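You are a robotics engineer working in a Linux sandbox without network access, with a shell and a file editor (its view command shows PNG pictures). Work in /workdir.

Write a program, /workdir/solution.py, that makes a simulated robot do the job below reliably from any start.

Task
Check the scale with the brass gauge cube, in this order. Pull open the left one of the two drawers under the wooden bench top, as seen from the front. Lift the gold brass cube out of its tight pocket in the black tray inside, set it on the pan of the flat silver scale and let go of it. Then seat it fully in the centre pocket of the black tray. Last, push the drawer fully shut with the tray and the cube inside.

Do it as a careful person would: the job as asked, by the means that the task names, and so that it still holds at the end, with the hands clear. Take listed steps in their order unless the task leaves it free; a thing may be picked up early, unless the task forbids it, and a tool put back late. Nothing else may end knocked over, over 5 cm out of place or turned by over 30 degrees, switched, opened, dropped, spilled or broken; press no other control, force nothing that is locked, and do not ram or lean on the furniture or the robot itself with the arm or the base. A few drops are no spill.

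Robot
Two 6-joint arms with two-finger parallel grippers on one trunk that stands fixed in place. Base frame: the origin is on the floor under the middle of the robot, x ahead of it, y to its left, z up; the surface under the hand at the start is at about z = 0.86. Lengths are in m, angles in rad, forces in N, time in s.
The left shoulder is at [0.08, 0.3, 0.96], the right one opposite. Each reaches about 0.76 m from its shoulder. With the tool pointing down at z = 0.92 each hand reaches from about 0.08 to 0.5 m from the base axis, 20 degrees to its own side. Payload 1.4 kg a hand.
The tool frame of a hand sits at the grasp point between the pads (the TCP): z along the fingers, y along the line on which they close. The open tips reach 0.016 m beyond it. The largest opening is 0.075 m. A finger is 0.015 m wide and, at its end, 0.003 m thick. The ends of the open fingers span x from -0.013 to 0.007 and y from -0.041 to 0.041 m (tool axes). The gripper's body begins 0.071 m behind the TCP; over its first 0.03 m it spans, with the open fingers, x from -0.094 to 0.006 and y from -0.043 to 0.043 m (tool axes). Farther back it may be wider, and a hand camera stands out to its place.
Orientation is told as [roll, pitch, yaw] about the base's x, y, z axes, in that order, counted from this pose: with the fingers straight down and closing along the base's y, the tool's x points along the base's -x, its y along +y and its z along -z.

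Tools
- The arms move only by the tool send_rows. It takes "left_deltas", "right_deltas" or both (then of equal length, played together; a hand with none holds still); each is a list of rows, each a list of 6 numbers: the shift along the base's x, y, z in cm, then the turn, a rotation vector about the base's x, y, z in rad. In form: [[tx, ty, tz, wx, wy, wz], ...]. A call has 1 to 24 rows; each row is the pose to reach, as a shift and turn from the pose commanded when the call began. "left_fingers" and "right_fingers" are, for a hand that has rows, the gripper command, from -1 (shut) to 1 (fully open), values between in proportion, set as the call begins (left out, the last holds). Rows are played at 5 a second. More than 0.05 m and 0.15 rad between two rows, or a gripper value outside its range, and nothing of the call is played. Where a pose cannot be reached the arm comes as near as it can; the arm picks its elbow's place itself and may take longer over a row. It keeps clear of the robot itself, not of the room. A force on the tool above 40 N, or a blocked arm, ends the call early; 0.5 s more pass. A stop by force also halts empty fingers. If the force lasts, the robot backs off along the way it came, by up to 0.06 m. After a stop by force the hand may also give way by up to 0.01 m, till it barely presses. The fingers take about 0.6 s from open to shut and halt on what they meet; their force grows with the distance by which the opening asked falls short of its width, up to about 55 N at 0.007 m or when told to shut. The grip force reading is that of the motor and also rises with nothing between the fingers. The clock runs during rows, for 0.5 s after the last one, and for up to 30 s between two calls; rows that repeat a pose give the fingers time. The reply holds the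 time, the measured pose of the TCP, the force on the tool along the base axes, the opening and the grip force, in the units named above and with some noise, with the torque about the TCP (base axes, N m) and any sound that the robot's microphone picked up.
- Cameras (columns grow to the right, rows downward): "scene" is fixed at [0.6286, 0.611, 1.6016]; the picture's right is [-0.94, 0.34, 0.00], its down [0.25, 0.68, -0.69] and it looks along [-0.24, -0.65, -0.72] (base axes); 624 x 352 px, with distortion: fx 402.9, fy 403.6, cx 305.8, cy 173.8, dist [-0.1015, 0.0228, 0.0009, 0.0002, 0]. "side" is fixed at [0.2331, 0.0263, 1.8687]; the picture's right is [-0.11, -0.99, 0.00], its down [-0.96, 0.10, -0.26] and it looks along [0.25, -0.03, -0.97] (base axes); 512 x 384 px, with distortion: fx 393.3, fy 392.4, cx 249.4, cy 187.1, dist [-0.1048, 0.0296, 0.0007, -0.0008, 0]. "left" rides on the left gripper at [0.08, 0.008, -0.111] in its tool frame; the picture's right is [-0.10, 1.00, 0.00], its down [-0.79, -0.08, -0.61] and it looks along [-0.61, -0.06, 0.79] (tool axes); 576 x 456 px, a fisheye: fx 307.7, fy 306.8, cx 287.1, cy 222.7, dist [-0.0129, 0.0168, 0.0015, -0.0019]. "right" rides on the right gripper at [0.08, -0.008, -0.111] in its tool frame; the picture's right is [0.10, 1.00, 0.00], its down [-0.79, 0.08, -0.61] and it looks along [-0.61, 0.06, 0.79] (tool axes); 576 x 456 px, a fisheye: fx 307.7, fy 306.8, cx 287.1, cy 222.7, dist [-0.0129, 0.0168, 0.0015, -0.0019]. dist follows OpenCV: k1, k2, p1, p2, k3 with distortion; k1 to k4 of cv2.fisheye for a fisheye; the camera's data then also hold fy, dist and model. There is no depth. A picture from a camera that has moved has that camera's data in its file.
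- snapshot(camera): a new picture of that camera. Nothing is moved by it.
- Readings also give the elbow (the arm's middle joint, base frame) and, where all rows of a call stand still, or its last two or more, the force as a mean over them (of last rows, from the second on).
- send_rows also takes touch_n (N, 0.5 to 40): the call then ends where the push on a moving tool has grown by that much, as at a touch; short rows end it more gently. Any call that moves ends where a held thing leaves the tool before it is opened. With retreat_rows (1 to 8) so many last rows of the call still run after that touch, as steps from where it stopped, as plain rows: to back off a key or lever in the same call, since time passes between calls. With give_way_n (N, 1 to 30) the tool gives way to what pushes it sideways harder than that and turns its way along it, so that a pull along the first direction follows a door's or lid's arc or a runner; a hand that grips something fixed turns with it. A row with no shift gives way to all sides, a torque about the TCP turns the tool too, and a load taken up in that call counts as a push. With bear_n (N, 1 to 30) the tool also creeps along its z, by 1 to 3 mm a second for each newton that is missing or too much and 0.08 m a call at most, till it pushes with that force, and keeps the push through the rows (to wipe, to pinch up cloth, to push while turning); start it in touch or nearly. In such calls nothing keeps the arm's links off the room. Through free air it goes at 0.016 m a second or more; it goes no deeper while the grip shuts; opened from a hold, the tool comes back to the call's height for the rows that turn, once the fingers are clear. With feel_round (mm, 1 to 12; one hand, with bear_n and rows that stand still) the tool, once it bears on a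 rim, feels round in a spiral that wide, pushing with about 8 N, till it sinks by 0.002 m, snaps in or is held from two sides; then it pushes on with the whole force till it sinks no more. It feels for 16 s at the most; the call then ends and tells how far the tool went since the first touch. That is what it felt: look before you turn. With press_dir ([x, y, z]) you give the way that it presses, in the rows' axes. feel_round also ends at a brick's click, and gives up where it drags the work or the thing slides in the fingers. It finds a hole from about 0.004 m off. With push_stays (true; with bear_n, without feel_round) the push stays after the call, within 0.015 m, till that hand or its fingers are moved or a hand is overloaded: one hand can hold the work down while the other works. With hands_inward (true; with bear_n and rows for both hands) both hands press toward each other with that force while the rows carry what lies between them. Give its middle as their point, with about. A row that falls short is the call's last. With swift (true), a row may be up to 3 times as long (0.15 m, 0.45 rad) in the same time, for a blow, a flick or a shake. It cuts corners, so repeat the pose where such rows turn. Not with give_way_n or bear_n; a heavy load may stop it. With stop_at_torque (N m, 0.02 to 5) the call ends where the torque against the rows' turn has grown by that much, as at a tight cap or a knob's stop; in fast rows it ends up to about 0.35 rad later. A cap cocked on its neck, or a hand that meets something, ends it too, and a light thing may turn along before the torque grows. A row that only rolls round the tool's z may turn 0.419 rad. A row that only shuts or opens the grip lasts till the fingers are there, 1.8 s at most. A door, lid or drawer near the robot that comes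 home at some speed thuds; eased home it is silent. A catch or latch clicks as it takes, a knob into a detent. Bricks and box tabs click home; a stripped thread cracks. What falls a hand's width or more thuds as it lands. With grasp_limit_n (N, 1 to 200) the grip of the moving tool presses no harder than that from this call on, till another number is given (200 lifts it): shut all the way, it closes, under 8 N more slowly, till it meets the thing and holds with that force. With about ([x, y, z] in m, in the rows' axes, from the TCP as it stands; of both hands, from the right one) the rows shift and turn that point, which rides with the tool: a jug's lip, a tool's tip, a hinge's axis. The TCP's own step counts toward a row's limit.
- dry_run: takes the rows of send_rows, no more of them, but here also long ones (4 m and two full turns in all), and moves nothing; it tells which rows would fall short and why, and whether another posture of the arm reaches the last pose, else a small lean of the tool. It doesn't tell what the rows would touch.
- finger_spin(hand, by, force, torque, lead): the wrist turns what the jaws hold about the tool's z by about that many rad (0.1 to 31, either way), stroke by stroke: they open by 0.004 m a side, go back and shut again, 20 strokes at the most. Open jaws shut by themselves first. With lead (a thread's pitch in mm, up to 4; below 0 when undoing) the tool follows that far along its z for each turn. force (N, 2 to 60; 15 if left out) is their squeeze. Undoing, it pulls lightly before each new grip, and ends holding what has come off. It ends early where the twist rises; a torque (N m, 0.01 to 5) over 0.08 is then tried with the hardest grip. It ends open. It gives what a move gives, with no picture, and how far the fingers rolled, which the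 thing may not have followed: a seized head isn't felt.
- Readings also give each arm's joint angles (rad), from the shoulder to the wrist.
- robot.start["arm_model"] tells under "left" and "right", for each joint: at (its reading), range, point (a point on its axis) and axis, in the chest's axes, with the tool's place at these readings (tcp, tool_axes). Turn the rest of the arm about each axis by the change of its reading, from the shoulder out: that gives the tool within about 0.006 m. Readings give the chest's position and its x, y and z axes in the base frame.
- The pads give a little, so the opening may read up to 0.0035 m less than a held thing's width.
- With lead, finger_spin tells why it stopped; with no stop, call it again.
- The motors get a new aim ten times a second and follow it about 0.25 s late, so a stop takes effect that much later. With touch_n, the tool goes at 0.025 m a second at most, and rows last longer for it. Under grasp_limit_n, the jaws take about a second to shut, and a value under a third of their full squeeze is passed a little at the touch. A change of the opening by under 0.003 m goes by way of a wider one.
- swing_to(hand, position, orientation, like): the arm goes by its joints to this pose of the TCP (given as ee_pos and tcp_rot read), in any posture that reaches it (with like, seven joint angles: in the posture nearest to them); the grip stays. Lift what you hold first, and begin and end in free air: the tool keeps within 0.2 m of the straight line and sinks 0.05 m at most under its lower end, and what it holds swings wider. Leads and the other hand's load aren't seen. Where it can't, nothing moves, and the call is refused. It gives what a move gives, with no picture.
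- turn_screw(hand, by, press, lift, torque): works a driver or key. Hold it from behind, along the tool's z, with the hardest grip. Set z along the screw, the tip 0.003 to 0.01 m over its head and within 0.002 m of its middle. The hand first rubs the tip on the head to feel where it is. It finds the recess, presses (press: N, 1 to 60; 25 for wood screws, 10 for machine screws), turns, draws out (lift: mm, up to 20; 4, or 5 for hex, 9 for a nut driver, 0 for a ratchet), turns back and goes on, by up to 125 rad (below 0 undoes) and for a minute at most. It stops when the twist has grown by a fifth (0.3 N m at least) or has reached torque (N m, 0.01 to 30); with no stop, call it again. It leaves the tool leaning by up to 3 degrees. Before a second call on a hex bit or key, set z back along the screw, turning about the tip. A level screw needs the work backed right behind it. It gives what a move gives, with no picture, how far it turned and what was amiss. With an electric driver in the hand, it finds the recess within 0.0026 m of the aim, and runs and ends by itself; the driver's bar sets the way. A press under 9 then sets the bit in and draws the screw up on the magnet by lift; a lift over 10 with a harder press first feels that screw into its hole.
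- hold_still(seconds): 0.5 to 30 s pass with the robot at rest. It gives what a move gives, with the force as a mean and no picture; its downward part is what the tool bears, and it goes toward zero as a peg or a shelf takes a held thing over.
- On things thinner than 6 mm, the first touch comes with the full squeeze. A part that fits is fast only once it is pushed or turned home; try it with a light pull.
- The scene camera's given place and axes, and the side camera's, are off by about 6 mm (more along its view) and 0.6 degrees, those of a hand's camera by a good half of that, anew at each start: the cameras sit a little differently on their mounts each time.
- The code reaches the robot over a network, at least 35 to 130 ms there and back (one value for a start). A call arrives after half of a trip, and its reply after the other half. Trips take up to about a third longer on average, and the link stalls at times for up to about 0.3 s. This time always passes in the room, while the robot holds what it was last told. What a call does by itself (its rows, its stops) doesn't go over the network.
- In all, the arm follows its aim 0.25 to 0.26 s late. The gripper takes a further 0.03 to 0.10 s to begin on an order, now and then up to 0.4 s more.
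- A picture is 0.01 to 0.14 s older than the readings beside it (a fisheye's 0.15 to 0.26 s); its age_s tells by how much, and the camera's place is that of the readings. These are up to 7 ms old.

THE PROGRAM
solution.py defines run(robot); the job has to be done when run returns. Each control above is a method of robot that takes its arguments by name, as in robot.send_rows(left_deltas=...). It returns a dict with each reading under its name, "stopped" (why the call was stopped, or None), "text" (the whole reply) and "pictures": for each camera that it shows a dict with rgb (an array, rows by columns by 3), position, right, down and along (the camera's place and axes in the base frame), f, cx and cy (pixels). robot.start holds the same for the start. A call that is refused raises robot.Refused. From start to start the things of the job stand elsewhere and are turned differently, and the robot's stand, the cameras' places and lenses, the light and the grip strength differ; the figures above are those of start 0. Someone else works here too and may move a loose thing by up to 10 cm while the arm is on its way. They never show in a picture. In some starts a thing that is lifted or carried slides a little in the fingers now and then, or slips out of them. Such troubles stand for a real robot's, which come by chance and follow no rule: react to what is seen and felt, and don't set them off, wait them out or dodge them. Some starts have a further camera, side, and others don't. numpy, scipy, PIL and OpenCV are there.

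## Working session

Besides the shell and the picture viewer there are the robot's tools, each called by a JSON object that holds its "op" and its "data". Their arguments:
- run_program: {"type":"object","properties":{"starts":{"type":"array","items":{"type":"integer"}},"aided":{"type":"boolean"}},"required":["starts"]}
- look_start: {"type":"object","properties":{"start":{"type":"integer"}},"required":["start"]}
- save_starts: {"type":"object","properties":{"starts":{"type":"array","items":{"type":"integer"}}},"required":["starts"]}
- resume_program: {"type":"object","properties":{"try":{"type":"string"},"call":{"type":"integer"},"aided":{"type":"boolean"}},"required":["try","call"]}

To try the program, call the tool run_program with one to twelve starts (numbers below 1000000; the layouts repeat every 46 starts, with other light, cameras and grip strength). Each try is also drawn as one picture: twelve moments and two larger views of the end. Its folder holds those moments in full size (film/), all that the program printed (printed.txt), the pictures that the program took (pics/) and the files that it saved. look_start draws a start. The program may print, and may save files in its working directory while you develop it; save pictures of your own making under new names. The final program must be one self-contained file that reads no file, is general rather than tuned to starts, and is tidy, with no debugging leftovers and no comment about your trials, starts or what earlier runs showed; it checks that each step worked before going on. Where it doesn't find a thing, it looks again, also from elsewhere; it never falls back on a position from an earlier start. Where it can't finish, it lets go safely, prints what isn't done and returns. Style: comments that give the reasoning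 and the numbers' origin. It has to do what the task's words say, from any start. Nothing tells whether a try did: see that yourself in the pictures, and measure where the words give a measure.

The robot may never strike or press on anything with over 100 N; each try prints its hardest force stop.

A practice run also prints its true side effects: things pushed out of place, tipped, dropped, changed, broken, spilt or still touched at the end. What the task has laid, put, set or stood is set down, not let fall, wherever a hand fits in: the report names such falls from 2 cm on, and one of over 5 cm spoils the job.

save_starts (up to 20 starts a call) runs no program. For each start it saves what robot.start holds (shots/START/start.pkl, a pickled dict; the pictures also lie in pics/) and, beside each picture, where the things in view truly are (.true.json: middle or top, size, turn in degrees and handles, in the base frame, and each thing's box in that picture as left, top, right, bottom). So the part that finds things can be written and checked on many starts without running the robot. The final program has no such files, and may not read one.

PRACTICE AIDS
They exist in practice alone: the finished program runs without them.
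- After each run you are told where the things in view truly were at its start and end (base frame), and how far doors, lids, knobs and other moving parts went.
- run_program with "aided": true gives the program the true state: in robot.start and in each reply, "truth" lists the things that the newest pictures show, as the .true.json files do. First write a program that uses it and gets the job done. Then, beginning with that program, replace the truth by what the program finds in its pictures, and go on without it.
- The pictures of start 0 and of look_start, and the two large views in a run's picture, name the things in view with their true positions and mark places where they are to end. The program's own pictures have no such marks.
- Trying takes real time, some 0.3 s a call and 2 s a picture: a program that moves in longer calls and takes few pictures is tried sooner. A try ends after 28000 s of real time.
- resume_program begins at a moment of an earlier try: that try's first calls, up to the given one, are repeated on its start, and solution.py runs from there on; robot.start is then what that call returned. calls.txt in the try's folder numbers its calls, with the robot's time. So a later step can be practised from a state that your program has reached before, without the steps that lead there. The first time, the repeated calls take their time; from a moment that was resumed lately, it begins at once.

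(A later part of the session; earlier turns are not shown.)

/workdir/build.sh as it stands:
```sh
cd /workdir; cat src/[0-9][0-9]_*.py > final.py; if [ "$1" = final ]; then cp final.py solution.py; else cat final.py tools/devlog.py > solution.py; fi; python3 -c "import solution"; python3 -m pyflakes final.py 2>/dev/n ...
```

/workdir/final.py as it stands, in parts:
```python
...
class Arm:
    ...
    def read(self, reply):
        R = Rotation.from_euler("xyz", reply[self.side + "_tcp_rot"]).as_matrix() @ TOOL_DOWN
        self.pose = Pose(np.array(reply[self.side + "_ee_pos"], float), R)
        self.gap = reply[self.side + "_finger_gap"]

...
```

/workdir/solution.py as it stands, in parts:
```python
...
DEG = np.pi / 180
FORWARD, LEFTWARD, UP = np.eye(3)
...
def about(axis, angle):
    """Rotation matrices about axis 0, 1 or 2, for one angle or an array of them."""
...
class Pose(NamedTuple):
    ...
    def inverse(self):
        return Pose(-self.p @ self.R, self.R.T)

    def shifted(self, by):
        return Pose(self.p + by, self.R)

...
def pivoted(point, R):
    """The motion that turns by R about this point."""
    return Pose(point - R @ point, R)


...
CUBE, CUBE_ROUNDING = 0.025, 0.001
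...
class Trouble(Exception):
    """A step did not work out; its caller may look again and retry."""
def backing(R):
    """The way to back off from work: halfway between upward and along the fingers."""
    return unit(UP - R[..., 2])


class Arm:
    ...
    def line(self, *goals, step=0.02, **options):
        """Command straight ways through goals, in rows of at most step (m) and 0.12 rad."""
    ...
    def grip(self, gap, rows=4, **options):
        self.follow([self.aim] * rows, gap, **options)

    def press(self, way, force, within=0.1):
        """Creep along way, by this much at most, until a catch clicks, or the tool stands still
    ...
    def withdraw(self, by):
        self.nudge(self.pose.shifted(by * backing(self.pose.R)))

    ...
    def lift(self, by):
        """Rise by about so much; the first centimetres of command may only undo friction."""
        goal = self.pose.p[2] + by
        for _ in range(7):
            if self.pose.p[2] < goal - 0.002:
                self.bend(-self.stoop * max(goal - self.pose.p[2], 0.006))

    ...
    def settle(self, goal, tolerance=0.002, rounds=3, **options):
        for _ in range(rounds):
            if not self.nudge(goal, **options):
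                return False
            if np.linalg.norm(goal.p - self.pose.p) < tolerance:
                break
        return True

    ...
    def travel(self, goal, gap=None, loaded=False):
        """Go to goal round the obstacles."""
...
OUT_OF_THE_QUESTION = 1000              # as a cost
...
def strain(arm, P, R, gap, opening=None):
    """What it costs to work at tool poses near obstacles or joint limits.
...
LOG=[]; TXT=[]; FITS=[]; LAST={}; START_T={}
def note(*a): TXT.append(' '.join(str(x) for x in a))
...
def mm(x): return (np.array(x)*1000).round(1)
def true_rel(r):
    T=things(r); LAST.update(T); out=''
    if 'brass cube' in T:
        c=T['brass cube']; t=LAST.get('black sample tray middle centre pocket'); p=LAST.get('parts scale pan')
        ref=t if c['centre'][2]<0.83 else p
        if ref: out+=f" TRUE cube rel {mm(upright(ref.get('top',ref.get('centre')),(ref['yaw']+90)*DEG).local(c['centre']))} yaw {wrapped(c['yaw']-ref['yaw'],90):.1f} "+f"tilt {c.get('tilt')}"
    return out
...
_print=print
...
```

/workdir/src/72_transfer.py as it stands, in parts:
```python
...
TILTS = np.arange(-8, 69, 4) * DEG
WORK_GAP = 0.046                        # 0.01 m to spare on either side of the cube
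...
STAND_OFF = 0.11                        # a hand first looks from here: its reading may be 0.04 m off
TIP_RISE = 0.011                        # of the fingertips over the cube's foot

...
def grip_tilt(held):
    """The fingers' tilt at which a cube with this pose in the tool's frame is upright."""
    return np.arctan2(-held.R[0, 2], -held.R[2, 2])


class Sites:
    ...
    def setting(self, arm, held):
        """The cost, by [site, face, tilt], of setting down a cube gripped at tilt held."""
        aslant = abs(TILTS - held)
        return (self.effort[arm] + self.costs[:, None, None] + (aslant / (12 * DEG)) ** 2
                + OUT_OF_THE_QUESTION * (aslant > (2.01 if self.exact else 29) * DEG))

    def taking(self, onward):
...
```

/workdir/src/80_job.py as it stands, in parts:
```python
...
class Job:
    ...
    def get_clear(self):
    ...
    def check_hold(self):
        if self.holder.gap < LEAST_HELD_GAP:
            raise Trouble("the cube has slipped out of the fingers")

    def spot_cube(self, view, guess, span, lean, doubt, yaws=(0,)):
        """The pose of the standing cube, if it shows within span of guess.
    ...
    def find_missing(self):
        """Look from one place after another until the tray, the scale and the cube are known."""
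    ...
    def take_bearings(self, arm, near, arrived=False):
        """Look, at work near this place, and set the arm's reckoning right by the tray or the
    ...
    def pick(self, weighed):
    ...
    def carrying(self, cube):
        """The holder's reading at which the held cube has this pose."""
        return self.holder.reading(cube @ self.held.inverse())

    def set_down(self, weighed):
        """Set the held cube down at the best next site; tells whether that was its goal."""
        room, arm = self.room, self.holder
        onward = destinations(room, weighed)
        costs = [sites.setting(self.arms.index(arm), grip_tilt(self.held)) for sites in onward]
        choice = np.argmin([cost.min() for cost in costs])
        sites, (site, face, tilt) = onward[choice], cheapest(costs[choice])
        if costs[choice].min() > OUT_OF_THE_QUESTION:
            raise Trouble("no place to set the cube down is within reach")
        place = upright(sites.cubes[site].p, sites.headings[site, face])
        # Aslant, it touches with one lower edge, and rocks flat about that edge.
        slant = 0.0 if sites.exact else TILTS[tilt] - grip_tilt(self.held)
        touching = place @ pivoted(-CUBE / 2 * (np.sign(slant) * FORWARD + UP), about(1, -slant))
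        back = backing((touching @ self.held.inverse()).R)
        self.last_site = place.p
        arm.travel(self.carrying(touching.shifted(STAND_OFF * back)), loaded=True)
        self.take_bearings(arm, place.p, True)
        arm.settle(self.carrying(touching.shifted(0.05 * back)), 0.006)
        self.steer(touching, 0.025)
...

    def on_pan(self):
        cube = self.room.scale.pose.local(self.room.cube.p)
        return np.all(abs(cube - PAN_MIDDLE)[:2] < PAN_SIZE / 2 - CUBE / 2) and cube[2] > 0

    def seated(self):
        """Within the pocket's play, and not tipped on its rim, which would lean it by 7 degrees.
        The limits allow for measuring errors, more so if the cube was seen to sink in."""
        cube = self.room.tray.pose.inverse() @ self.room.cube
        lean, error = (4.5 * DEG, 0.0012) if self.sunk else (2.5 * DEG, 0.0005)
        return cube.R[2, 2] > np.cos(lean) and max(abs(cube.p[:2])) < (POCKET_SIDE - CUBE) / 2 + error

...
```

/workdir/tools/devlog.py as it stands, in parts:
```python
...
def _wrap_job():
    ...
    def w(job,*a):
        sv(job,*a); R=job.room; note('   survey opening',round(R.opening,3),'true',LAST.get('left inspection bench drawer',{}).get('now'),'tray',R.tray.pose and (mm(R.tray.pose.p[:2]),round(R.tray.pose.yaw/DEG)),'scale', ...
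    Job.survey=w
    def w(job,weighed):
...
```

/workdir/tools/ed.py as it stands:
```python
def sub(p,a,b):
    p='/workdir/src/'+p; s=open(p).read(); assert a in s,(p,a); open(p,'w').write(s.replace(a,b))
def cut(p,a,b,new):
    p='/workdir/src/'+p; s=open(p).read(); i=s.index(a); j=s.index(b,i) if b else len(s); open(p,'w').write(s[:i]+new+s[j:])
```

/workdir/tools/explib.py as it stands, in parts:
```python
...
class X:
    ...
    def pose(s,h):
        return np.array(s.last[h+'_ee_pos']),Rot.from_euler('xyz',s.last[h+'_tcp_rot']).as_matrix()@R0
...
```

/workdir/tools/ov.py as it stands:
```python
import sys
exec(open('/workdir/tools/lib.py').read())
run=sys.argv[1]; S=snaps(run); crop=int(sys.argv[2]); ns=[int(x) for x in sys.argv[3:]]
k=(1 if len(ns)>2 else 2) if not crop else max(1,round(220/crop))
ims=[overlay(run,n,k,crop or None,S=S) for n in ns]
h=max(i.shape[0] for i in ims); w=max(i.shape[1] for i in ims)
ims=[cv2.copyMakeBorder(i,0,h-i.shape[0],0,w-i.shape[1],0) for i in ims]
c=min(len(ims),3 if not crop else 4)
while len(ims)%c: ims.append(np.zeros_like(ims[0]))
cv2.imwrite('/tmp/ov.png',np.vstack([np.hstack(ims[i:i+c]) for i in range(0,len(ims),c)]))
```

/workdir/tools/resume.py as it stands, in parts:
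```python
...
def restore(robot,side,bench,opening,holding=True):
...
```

```bash
cd /workdir && python3 - <<'E'
s=open('tools/devlog.py').read()
s=s.replace("sv(job,*a); R=job.room;","v=sv(job,*a); R=job.room;").replace("for x in job.arms if not x.parked])\n","for x in job.arms if not x.parked]); return v\n")
open('tools/devlog.py','w').write(s)
E
for s in 1 6; do sed -n '/^#22 /,/^#38 /p' runs/025_start$s/log.txt | cut -c1-190; echo; done
```

```text
#22 snap left take_bearings<pick TRUE cube rel [-42. -42.  12.] yaw 0.0 tilt 0
   bearings drift [-20.3  -1.5   8.2] lean [-1.6  1.5 -0.6]  
   spot [-42.5 -41.3  13.2] yaw -0.3 lean [0.1 0. ]
#23 t=63.1 l settle<pick n=5 d=[-21.7  -9.2 -44.1] p=[0.3995, -0.1126, 0.8079] F=[-6.8, 6.3, -0.1] gap=0.0463/0.0  
#24 snap left take_bearings<pick TRUE cube rel [-42. -42.  12.] yaw 0.0 tilt 0
   bearings drift [-0.8 -0.3  1.1] lean [-1.7  1.3 -0.3]  
   spot [-41.3 -42.3  12.3] yaw 0.3 lean [0.8 0.1]
#25 t=65.7 l settle<pick n=4 d=[  0.3 -10.3 -35.9] p=[0.3968, -0.1232, 0.7707] F=[-5.6, 7.5, 1.6] gap=0.0463/0.1  
#26 snap left take_bearings<pick TRUE cube rel [-42. -42.  12.] yaw 0.0 tilt 0
   bearings drift [-0.3  0.4  0.3] lean [-1.9  1.6 -0.4]  
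   spot [-42.1 -41.   14.1] yaw 0.2 lean [-0.1 -0.5]
#27 t=68.0 l settle<pick n=3 d=[  2.5  -3.6 -20.9] p=[0.4016, -0.1285, 0.7517] F=[-5.0, 5.4, 2.9] gap=0.0463/0.1  
#28 t=68.8 l settle<pick n=1 d=[-2.9  1.  -1.7] p=[0.3984, -0.1272, 0.748] F=[1.1, 0.4, 1.1] gap=0.0463/0.3  
#29 snap left take_bearings<pick TRUE cube rel [-42. -42.  12.] yaw 0.0 tilt 0
   bearings drift [-0.7 -0.4 -0.4] lean [-1.6  1.  -0.1]  
   spot [-41.9 -42.9  13.4] yaw -0.0 lean [ 0.3 -0.5]
#30 t=73.0 l grip<pick n=8 d=[0. 0. 0.] p=[0.3985, -0.1271, 0.7477] F=[-1.2, 2.4, 0.8] gap=0.025/35.9  
#31 t=73.9 l bend<lift<pick n=2 d=[ 2.  -2.4  7.7] p=[0.3984, -0.1269, 0.7482] F=[-4.0, 3.9, 1.0] gap=0.025/36.1  
#32 t=74.9 l bend<lift<pick n=2 d=[ 1.9 -2.1  7.3] p=[0.399, -0.1269, 0.7491] F=[6.4, -5.0, -2.4] gap=0.025/36.1  
#33 t=75.9 l bend<lift<pick n=2 d=[ 1.6 -1.8  6.4] p=[0.399, -0.1263, 0.7496] F=[-1.2, 1.1, -3.0] gap=0.025/36.1  
#34 t=76.8 l bend<lift<pick n=2 d=[ 1.4 -1.6  6. ] p=[0.3988, -0.1264, 0.7512] F=[-1.4, 2.3, -3.0] gap=0.025/35.4  
#35 t=77.8 l bend<lift<pick n=2 d=[ 1.3 -1.6  5.9] p=[0.4014, -0.1292, 0.7619] F=[4.5, -4.0, -3.2] gap=0.025/36.7  
#36 t=79.9 l pick n=3 d=[ 0.  0. 20.] p=[0.404, -0.1314, 0.7896] F=[-0.8, 0.1, -0.8] gap=0.001/0.1 stopped in row 3 (left hand): the held thing left the tool; the commanded pose is now the m
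PRINT Setback: the cube has slipped out of the fingers.
#37 t=81.7 l grip<get_clear n=4 d=[0. 0. 0.] p=[0.404, -0.1314, 0.7897] F=[0.6, -0.2, -0.9] gap=0.0456/0.0  
#38 t=83.2 l withdraw<get_clear n=5 d=[-0.1 11.7 48.6] p=[0.401, -0.1193, 0.8289] F=[2.8, -2.5, -2.3] gap=0.0456/0.1  

#22 t=64.5 r travel<pick n=18 d=[ 130.8  357.8 -259.1] p=[0.3727, -0.0852, 0.844] F=[-1.7, -0.5, 1.9] gap=0.0459/0.1  
#23 snap right take_bearings<pick TRUE cube rel [-42. -42.  12.] yaw 0.0 tilt 0
   bearings drift [ 4.4 -3.8  4.5] lean [ 2.5  2.2 -3.6]  
   spot [-42.2 -41.   11.7] yaw -0.2 lean [-0.5 -1.3]
#24 t=68.1 r settle<pick n=5 d=[  3.5  21.2 -44.2] p=[0.3781, -0.0633, 0.8002] F=[1.5, -0.1, 2.6] gap=0.0459/0.1  
#25 snap right take_bearings<pick TRUE cube rel [-42. -42.  12.] yaw 0.0 tilt 0
   bearings drift [-0.3  0.2  0.6] lean [ 2.5  2.4 -3.1]  
   spot [-42.4 -39.3  11.6] yaw 0.7 lean [-0.  -1.7]
#26 t=70.8 r settle<pick n=4 d=[ -2.4  15.3 -32. ] p=[0.3707, -0.0479, 0.7668] F=[-2.4, -0.9, 2.0] gap=0.0459/0.0  
#27 snap right take_bearings<pick TRUE cube rel [-42. -42.  12.] yaw 0.0 tilt 0
   bearings drift [ 0.7 -0.4  0.8] lean [ 2.2  2.6 -2.8]  
   spot [-42.8 -36.7  11.6] yaw 0.9 lean [-0.3 -2.5]
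#28 t=73.1 r settle<pick n=3 d=[  4.7  12.6 -20.6] p=[0.3748, -0.0353, 0.7469] F=[-1.3, -2.3, 2.9] gap=0.0459/0.1  
#29 snap right take_bearings<pick TRUE cube rel [-42. -42.  12.] yaw 0.0 tilt 0
   bearings drift [-0.8  1.5 -0.1] lean [ 2.5  2.6 -3.4]  
   spot [-42.1 -39.5  13.4] yaw 0.5 lean [-0.1  0.8]
#30 t=77.1 r grip<pick n=8 d=[0. 0. 0.] p=[0.3763, -0.0342, 0.7469] F=[-1.9, -0.4, 1.0] gap=0.0248/36.5  
#31 t=78.0 r bend<lift<pick n=2 d=[3.6 1.9 7.5] p=[0.3768, -0.034, 0.7474] F=[-2.4, -1.9, -0.5] gap=0.0248/36.4  
#32 t=79.0 r bend<lift<pick n=2 d=[3.3 1.7 7.1] p=[0.3769, -0.0339, 0.75] F=[1.3, 0.4, -4.5] gap=0.0248/36.8  
#33 t=80.0 r bend<lift<pick n=2 d=[2.6 1.3 5.7] p=[0.3797, -0.0335, 0.7544] F=[0.1, -0.3, -3.6] gap=0.0248/37.0  
#34 t=81.2 r pick n=3 d=[ 0.  0. 20.] p=[0.3815, -0.0324, 0.7752] F=[1.7, 0.6, -5.2] gap=0.0248/37.1  
#35 t=82.7 r withdraw<pick n=5 d=[ -0.1 -19.2  40.7] p=[0.3823, -0.0498, 0.8149] F=[3.5, 2.4, -4.7] gap=0.0248/37.1  
#36 snap right pick TRUE cube rel [-38. -56.  79.] yaw 1.0 tilt 1
   in hand [ 9.7  0.2 10.3] tilt 47.1 change [ 3.2 -2.5 -1.4] [ 0.  -0.7  0. ] 
#37 t=88.8 r travel<set_down n=18 d=[ 318.2 -146.2  178.9] p=[0.521, -0.1823, 0.8577] F=[0.9, 0.5, -0.6] gap=0.0003/37.0 stopped in row 10 (right hand): the held thing left the tool; the com
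PRINT Setback: the cube has slipped out of the fingers.
#38 t=90.6 r travel<survey<find_missing n=6 d=[-73.3   3.1  45.3] p=[0.4434, -0.1799, 0.8984] F=[-1.6, -2.4, -2.3] gap=0.0745/0.0  
```

```bash
cd /workdir && python3 tools/st.py 025_start29 20 330 | cut -c1-190
```

```text
22 surve [-42.4 -42.4 12] y0.0 t0 grip cost 1122.2 right heading -2 tilt 52 opening 0.340 grip cost 1122.2 right heading -2 tilt 52 opening 0.340 grip cost 14.6 right heading -2 tilt 36 open
32 surve [-41.7 -41.7 12] y0.0 t0 spot [-41.9 -41.5 11.9] y2.2 [0.3 -0.2] grip cost 17.3 right heading 2 tilt 40 opening 0.369
34 pick [-41.7 -41.7 12] y0.0 t0 |  spot [-41.8 -41.8 12.1] y1.5 [-0.4 -0.2]
37 pick [-41.7 -41.7 12] y0.0 t0 |  spot [-41.3 -41.7 12] y0.6 [-1.1 -0.1]
39 pick [-41.7 -41.7 12] y0.0 t0 |  spot [-40.8 -41.9 12.4] y0.6 [-1.4 0.2]
42 pick [-41.7 -41.7 12] y0.0 t0 |  spot [-40.1 -42 12.4] y0.7 [-1.1 -0.2] G247
49 pick [-53.7 -41 83] y2.0 t1 | slip [1.7 2.6 -2.6] [0 -2.6 0]
51 set_d [-21.9 -24.7 106] y-30.0 t3 | slip [-0.9 0.1 2] [0 -1.9 0] |  [-16.4 -26.9 108.9] y-28.9 [1.5 -2.8]
54 steer [-12.7 -14.1 55] y-32.0 t3 |  [-9 -16.6 57.7] y-30.7 [-1.3 -1.3]
57 steer [-3.5 3.5 35] y-31.0 t2 |  [-0.8 2.7 36.5] y-30.3 [-1.7 -2.7] G456
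67 set_d [2.1 9.2 12] y-31.0 t0 |  spot [4.9 8.2 12.4] y-30.6 [-0.8 -1.2] PRINT Done: set the cube on the scale grip cost 16.5 right heading 60 tilt 52 opening 0.369 grip cost 16.5 right hea
69 pick [2.1 9.2 12] y-31.0 t0 |  spot [3.9 12.8 12.5] y-29.6 [-1.3 -2]
72 pick [2.1 9.2 12] y-31.0 t0 |  spot [5.1 9.1 13] y-30.4 [-1.3 -1.8]
74 pick [2.1 9.2 12] y-31.0 t0 |  spot [5.1 7.4 14.1] y-30.7 [0.2 -0]
76 pick [2.1 9.2 12] y-31.0 t0 | UNSEEN spot [6.2 7.8 14.1] y-32.1 [0.7 0.8] G247
84 pick [-13.4 -3.5 75] y-30.0 t0 | slip [2 1.5 -3] [0 3.4 0]
87 set_d [-246.8 23.3 -40] y1.0 t6 | slip [-0.4 0.1 2] [0 0.1 0] |  [-248 12.8 -40.5] y1.2 [-2.7 0.5]
89 steer [-28.3 -1.4 57] y0.0 t4 | slip [1.5 -0.3 -4.4] [0 -0.3 0] |  [-31.4 -2 57.6] y0.3 [-0.9 -0.2]
92 seat [4.9 10.6 30] y0.0 t4 | slip [-1.3 -0.2 2.3] [0 -0.7 0] |  [5.2 10.4 30.6] y0.2 [-0.8 -1.9]
103 seat [2.8 2.8 20] y-1.0 t3 |  [1.6 2.8 20.7] y-0.2 [0.5 -0.2]
111 seat [2.1 -0.7 15] y-1.0 t3 | LOW [0.3 -1.1 14.4] y-0.4 [-0 1]
124 seat [2.8 1.4 15] y-1.0 t3 | LOW [-0.9 0.8 13.9] y-0.2 [0.4 0.9]
133 seat [2.1 0.7 15] y0.0 t3 | LOW [0.3 -1 14.4] y-0.0 [0.6 1.7]
140 seat [6.4 13.4 28] y0.0 t3 | slip [-1.2 -0.1 2.4] [0 -0.7 0] |  [6.7 14 27.8] y-0.0 [-0.3 -1.2]
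147 seat [1.4 4.2 25] y0.0 t2 |  [0.7 4.9 25.2] y0.2 [0.3 0.6]
157 seat [0.7 0.7 13] y-1.0 t2 | slip [-1.8 0.2 1.5] [0 2.1 0] | LOW [3.3 0 13] y-0.3 [2.3 1.5]
167 seat [-1.4 -1.4 14] y-1.0 t5 | slip [4 -0.4 -4.2] [0 0.7 0] | LOW [-5.5 -1.1 12.4] y-0.2 [1.2 2.4]
182 seat [0.7 0.7 14] y0.0 t5 | slip [-4.1 0.4 3.9] [0 -1.8 0] | LOW [5.8 0.5 14.2] y-0.2 [-1.3 2.4]
188 seat [-1.4 8.5 31] y0.0 t5 |  [-0.5 8.3 30.9] y0.2 [-1.7 -1.5]
197 seat [1.4 5.7 25] y0.0 t3 |  [0.9 5.4 25.2] y0.5 [-0.7 -1.4]
206 seat [2.8 -0 15] y-1.0 t3 | LOW [0.8 0.6 14.1] y-0.2 [-0.4 -0.6]
215 seat [1.4 -0 15] y-1.0 t3 | LOW [-1 0.1 13.6] y-0.2 [0.3 -0.3] G454
221 set_d [-0 -1.4 14] y0.0 t7 |  spot [4.4 -1.3 12.9] y-1.2 [-10 2.5] grip cost 23.3 right heading -1 tilt 52 opening 0.369 grip cost 23.3 right heading -1 tilt 52 opening 0.369 grip cost 1
232 surve [0.7 -2.1 14] y0.0 t7 spot [0.5 0.1 11.7] y3.5 [-1.3 -0] grip cost 19.4 right heading 2 tilt 52 opening 0.366
234 pick [0.7 -2.1 14] y0.0 t7 |  spot [0.3 -1.3 13] y2.4 [-3.9 -0]
236 pick [0.7 -2.1 14] y0.0 t7 |  spot [1.9 -1.7 12.6] y2.4 [-5 -0.3]
238 pick [0.7 -2.1 14] y0.0 t7 |  spot [0.5 -1.8 14.7] y2.0 [-0.7 0.1]
240 pick [0.7 -2.1 14] y0.0 t7 |  spot [0.2 -1.6 15.1] y1.7 [-1.6 0.2] G245
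247 pick [-15.6 -0 77] y2.0 t3 | slip [1.3 2.2 -0.8] [0 -4.6 0]
249 set_d [-40.3 -10.6 111] y-1.0 t3 |  [-42.1 -10.7 112.2] y-0.3 [0.4 2.3]
252 steer [-19.8 1.4 61] y0.0 t1 |  [-21.4 1.8 61.5] y0.5 [-1.6 -0.5]
257 seat [2.8 8.5 30] y-1.0 t2 | slip [0 0.1 2.8] [0 8.1 0] |  [3.9 8.9 28.7] y0.1 [8 -2.2]
266 seat [2.1 2.1 24] y-1.0 t7 |  [1.5 2.6 22.8] y0.2 [1.6 1.1]
277 seat [0 0 15] y-1.0 t8 | slip [0.7 -0.4 -5] [0 0.9 0] | LOW [-4.2 -1.1 15] y-0.2 [1.4 2]
282 seat [0.7 2.1 15] y-1.0 t9 | slip [2.2 0 1.4] [0 -1.5 0] | LOW [-0.1 0.5 12.6] y0.1 [-1 1.8] G467
288 set_d [1.4 1.4 14] y0.0 t7 |  spot [4 0.8 13.5] y0.2 [-10.1 0.2] grip cost 20.5 right heading -1 tilt 52 opening 0.366 grip cost 20.5 right heading -1 tilt 52 opening 0.366 grip cost 12.
299 surve [1.4 1.4 14] y0.0 t7 spot [1.8 2.5 12] y1.8 [-0.8 0.1] grip cost 20.5 right heading 1 tilt 52 opening 0.371
301 pick [1.4 1.4 14] y0.0 t7 |  spot [2.4 0.7 12.9] y1.3 [-3.2 0.2]
303 pick [1.4 1.4 14] y0.0 t7 |  spot [2.2 0.7 14] y1.0 [-0.4 -0]
306 pick [1.4 1.4 14] y0.0 t7 |  spot [1.5 1.3 14.5] y1.3 [-1 -0]
309 pick [1.4 1.4 14] y0.0 t7 |  spot [0.7 1.4 15.1] y1.4 [-1.7 0.4] G247
317 pick [-13.4 3.5 82] y1.0 t7 | slip [0.4 2.1 0.1] [0 -7.4 0]
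319 set_d [-136.5 -26.2 105] y-36.0 t3 | slip [-1.4 0.2 3.2] [0 -4.2 0] |  [-136.5 -22.5 105.3] y-36.3 [-2.3 -1.3]
322 steer [-134.4 11.3 53] y-32.0 t4 |  [-134.5 14.9 53.3] y-32.8 [0.1 -0.6]
324 steer [-121.6 19.8 29] y-34.0 t5 |  [-122.1 23.3 28.8] y-34.2 [0.1 0.9] G456
```

```bash
cd /workdir && cp -r src src_v6 && cat > /tmp/e.py <<'E'
exec(open('/workdir/tools/ed.py').read())
sub('72_transfer.py','''        return (self.effort[arm] + self.costs[:, None, None] + (aslant / (12 * DEG)) ** 2
                + OUT_OF_THE_QUESTION * (aslant > (2.01 if self.exact else 29) * DEG))
''','''        amiss = (aslant - POCKET_SLANT) / (6.5 * DEG) if self.exact else aslant / (29 * DEG)
        return (self.effort[arm] + self.costs[:, None, None] + 6 * amiss ** 2
                + OUT_OF_THE_QUESTION * (abs(amiss) > 1))
''')
sub('72_transfer.py','''TIP_RISE = 0.011 ''','''POCKET_SLANT = 16 * DEG                 # of the cube, as it enters the pocket corner first
POCKET_ROLL = 11 * DEG
TIP_RISE = 0.011 ''')
cut('80_job.py','        # Aslant, it touches with one lower edge','    def on_pan','''        slant, low = TILTS[tilt] - grip_tilt(self.held), np.zeros(3)
        low[0] = -np.sign(slant)

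        def leaning(side):
            """The cube tipped on one lower edge or, rolled to a side too, on one corner."""
            return place @ pivoted(CUBE / 2 * (low + side * LEFTWARD - UP),
                                   about(0, -side * POCKET_ROLL) @ about(1, -slant))

        side = sites.exact and min((1, -1), key=lambda side: strain(
            arm, *(part[None] for part in leaning(side) @ self.held.inverse()), WORK_GAP))
        inward = place.R @ (low + side * LEFTWARD) * sites.exact
        touching = leaning(side).shifted(-0.0065 * inward)
        back = backing((touching @ self.held.inverse()).R)
        self.last_site = place.p
        arm.travel(self.carrying(touching.shifted(STAND_OFF * back)), loaded=True)
        self.take_bearings(arm, place.p, True)
        arm.settle(self.carrying(touching.shifted(0.05 * back)), 0.006)
        self.steer(touching, 0.025)
        self.steer(touching, 0.01)
        arm.press(-UP, 4)
        if sites.exact:
            self.tuck_in(leaning(side), place.R * (low + side * LEFTWARD))
        self.check_hold()
        arm.grip(WORK_GAP, 6)
        self.holder = None
        arm.lift(0.01)  # the fingertips may have sunk onto the surface, and must not drag it
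        arm.withdraw(0.03 if sites.exact else 0.09)  # from near by, a lean shows best
        view, doubt = self.take_bearings(arm, place.p)
        lean = 6 * DEG if sites.exact else (DEG, DEG, 4 * DEG)
        room.cube = self.spot_cube(view, place, 0.025, lean, doubt)
        if sites.exact:
            arm.withdraw(0.06)
        return choice == 0

    def steer(self, target, rise):
        """Bring the held cube over target by eye, at this height."""
        self.take_bearings(self.holder, target.p)
        if not self.holder.settle(self.carrying(target.shifted(rise * UP)), 0.003):
            raise Trouble("the hand was stopped on its way with the cube")

    def tuck_in(self, home, ways):
        arm = self.holder
        self.take_bearings(arm, home.p)
        goal, ways = self.carrying(home).p, arm.bench.R @ ways
        for _ in range(6):
            missing = (goal - arm.pose.p) @ ways + 0.004
            note('   missing', mm(missing[:2]))
            if missing[:2].max() < 0.001:
                break
            arm.line(arm.aim.shifted(ways @ np.clip(missing, 0, 0.008)), step=0.003)
        self.take_bearings(arm, home.p)

''')
E
python3 /tmp/e.py; sh build.sh
cat > /tmp/x1.py <<'E'
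def _run(robot):
    job,arm,place=restore(robot,SIDE,BENCH_,OPEN)
    job.room.tray.lost=False
    for i in range(N):
        try:
            if job.holder is None:
                job.find_missing(); job.pick(True)
            ok=job.set_down(True)
            _print(i,ok,'tilt',round(grip_tilt(job.held)/DEG),true_rel(LOG[-2][4] if LOG[-2][4].get('pictures') else LOG[-1][4]),job.room.cube and job.seated(),LAST['black sample tray middle centre pocket']['top'])
        except Trouble as t:
            _print('setback',t); job.get_clear()
E
cat > tools/exp.sh <<'E'
# usage: exp.sh file "SIDE='right';..."
cd /workdir; sh build.sh; cat tools/resume.py >> solution.py; echo "$2" >> solution.py; cat $1 >> solution.py
E
sh tools/exp.sh /tmp/x1.py "SIDE='right';BENCH_=upright((.643,-.1,0),-45*DEG);OPEN=.38;N=6"; grep -n "^#8[5-9] \|^#9[0-2] " runs/025_start29/log.txt | cut -c1-150
```

```text
131:#85 t=166.8 r travel<set_down n=24 d=[-154.   195.  -146.2] p=[0.4553, -0.1327, 0.8498] F=[-0.5, -0.1, 0.8] gap=0.0244/34.4  
132:#86 t=167.6 r travel<set_down n=1 d=[ 1.8 -6.2  3.4] p=[0.4548, -0.1389, 0.8492] F=[-3.9, -5.9, 0.5] gap=0.0244/34.3  
133:#87 snap right take_bearings<set_down TRUE cube rel [-246.8   23.3  -40. ] yaw 1.0 tilt 6
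136:#88 t=172.2 r settle<set_down n=8 d=[ 33.2 -16.7 -65.4] p=[0.4852, -0.1567, 0.783] F=[-1.0, 1.2, -1.3] gap=0.0244/34.8  
137:#89 snap right take_bearings<steer<set_down TRUE cube rel [-28.3  -1.4  57. ] yaw 0.0 tilt 4
140:#90 t=174.6 r settle<steer<set_down n=4 d=[ 24.1 -20.5 -20. ] p=[0.5085, -0.1772, 0.7631] F=[-3.5, -0.2, 1.5] gap=0.0244/34.1  
141:#91 t=175.6 r settle<seat<set_down n=2 d=[ 8.3  4.5 -6.8] p=[0.5182, -0.172, 0.756] F=[-5.8, -2.4, 3.3] gap=0.0244/34.9  
142:#92 snap right take_bearings<seat<set_down TRUE cube rel [ 4.9 10.6 30. ] yaw 0.0 tilt 4
```

{"op": "resume_program", "data": {"try": "025_start29", "call": 89, "aided": true}}

```text
start 29: the program ran to its end; ended at 531 s after 235 calls; force stops 0; side effects: none; picture: runs/026_start29/film.png
truly, at the start (base frame, m): left inspection bench drawer middle [0.78, -0.237, 0.737], slid to 0.0 (shut 0.0, open 0.445); parts scale pan top [0.614, -0.331, 0.878], turned -135.0 degrees; parts scale tare button middle [0.501, -0.296, 0.879], slid to -0.0 (shut 0.0, open 0.002); parts scale middle [0.601, -0.318, 0.869], turned -135.0 degrees; hand brush middle [0.247, -0.573, 0.899], turned -132.0 degrees
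truly, at the end (base frame, m): left inspection bench drawer middle [0.516, 0.027, 0.737], slid to 0.3742 (shut 0.0, open 0.445); brass cube middle [0.504, -0.169, 0.727], turned -135.0 degrees; parts scale pan top [0.614, -0.331, 0.878], turned -135.0 degrees; black sample tray middle centre pocket top [0.505, -0.169, 0.715], turned -135.0 degrees; steel cube middle [0.506, -0.108, 0.727], turned -135.0 degrees; black sample tray middle [0.505, -0.169, 0.712], turned -135.0 degrees; plastic cube middle [0.565, -0.17, 0.727], turned -135.0 degrees; parts scale tare button middle [0.501, -0.296, 0.879], slid to -0.0 (shut 0.0, open 0.002); parts scale middle [0.601, -0.318, 0.869], turned -135.0 degrees; hand brush middle [0.247, -0.573, 0.899], turned -132.0 degrees; blue cube tray middle [0.771, -0.134, 0.865], turned -135.0 degrees; inspection card middle [0.467, -0.707, 0.86], turned -131.0 degrees
truly, parts that move: left inspection bench drawer slides from 0 (shut) to 445 (open) mm: 0 at the start, 0 to 374.3 on the way, 374.2 at the end; parts scale tare button slides from 0 (shut) to 2 (open) mm: -0 at the start, -0 to -0 on the way, -0 at the end; press ram slides from 0 (shut) to 38 (open) mm: -0 at the start, -0 to -0 on the way, -0 at the end; press lever turns from 0 (shut) to 90 (open) degrees: -0 at the start, -0 to -0 on the way, -0 at the end
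0 False tilt 54  TRUE cube rel [-49.5 148.5   4. ] yaw 14.0 tilt 0 False [0.507, -0.174, 0.715]
1 True tilt 33  TRUE cube rel [-0.7  0.7 12. ] yaw 0.0 tilt 0 False [0.506, -0.172, 0.715]
2 False tilt 56  TRUE cube rel [-133.6  -19.1    4. ] yaw 16.0 tilt 0 False [0.506, -0.171, 0.715]
3 True tilt 33  TRUE cube rel [-0.7  0.7 12. ] yaw 0.0 tilt 0 False [0.506, -0.17, 0.715]
4 False tilt 56  TRUE cube rel [-137.2  -15.6    4. ] yaw 18.0 tilt 0 False [0.506, -0.169, 0.715]
5 True tilt 33  TRUE cube rel [-0.7 -0.7 12. ] yaw 0.0 tilt 0 False [0.505, -0.169, 0.715]
```

```bash
cd /workdir && grep -n "tuck_in" runs/026_start29/log.txt | head -1; awk '/steer<set_down/ && c<1 {} {print}' runs/026_start29/log.txt | grep -B9 -A22 "snap right take_bearings<tuck_in" | cut -c1-175 | sed -n '1,38p'; python3 tools/st.py 026_start29 0 400 | grep -A1 "tuck" | cut -c1-170
```

```text
77:#53 snap left take_bearings<tuck_in<set_down TRUE cube rel [10.6 -2.1 18. ] yaw 0.0 tilt 20
53 tuck_ [10.6 -2.1 18] y0.0 t20 | LOW [11 -3.5 17.2] y1.4 [-18.9 10.5]
58 tuck_ [-4.9 3.5 18] y-2.0 t23 | LOW [-7.2 7.9 17.4] y0.4 [-20.9 11.3] G456
66 set_d [-0.7 0.7 12] y0.0 t0 |  spot [6.4 -1.2 10.8] y3.9 [-3.2 -1.3] grip cost 26.9 left heading 4 tilt 56 opening 0.380 grip cost 26.9 left heading 4 tilt 56 opening 
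--
138 tuck_ [11.3 -2.8 17] y-1.0 t18 |  [11.6 -3 17.5] y0.9 [-16.6 10.4]
143 tuck_ [-4.9 3.5 18] y-2.0 t20 |  [-7.8 6.6 19.5] y0.3 [-19.1 10.8] G462
149 set_d [-0.7 0.7 12] y0.0 t0 |  spot [7.4 -1.2 10.7] y3.1 [-3.9 -1.3] grip cost 27.0 left heading 3 tilt 56 opening 0.380 grip cost 27.0 left heading 3 tilt 56 opening
--
223 tuck_ [9.9 4.2 17] y0.0 t16 |  [10.3 4.7 17.2] y-1.6 [-16.1 -10.3]
228 tuck_ [-4.9 -3.5 17] y1.0 t19 |  [-3.8 -3.7 18.1] y-0.0 [-18.9 -11.6] G465
234 set_d [-0.7 -0.7 12] y0.0 t0 |  spot [5.2 -0.9 11.4] y-4.2 [-3.4 3]
```

```bash
cd /workdir && grep -A2 "^#66 \|^#149 \|^#234 " runs/026_start29/log.txt | cut -c1-150; python3 tools/ov.py 026_start29 130 58 66 234
```

```text
#66 snap left take_bearings<set_down<_run TRUE cube rel [-0.7  0.7 12. ] yaw 0.0 tilt 0
   bearings drift [ 1.2  4.6 -0.6] lean [ 0.2  1.8 -1.7]  
   spot [ 6.4 -1.2 10.8] yaw 3.9 lean [-3.2 -1.3]
--
#149 snap left take_bearings<set_down<_run TRUE cube rel [-0.7  0.7 12. ] yaw 0.0 tilt 0
   bearings drift [-1.7  4.9  1.8] lean [-0.   2.3 -1.5]  
   spot [ 7.4 -1.2 10.7] yaw 3.1 lean [-3.9 -1.3]
--
#234 snap left take_bearings<set_down<_run TRUE cube rel [-0.7 -0.7 12. ] yaw 0.0 tilt 0
   bearings drift [1.1 1.  0.8] lean [ 0.4  2.1 -1.5]  
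   spot [ 5.2 -0.9 11.4] yaw -4.2 lean [-3.4  3. ]
```

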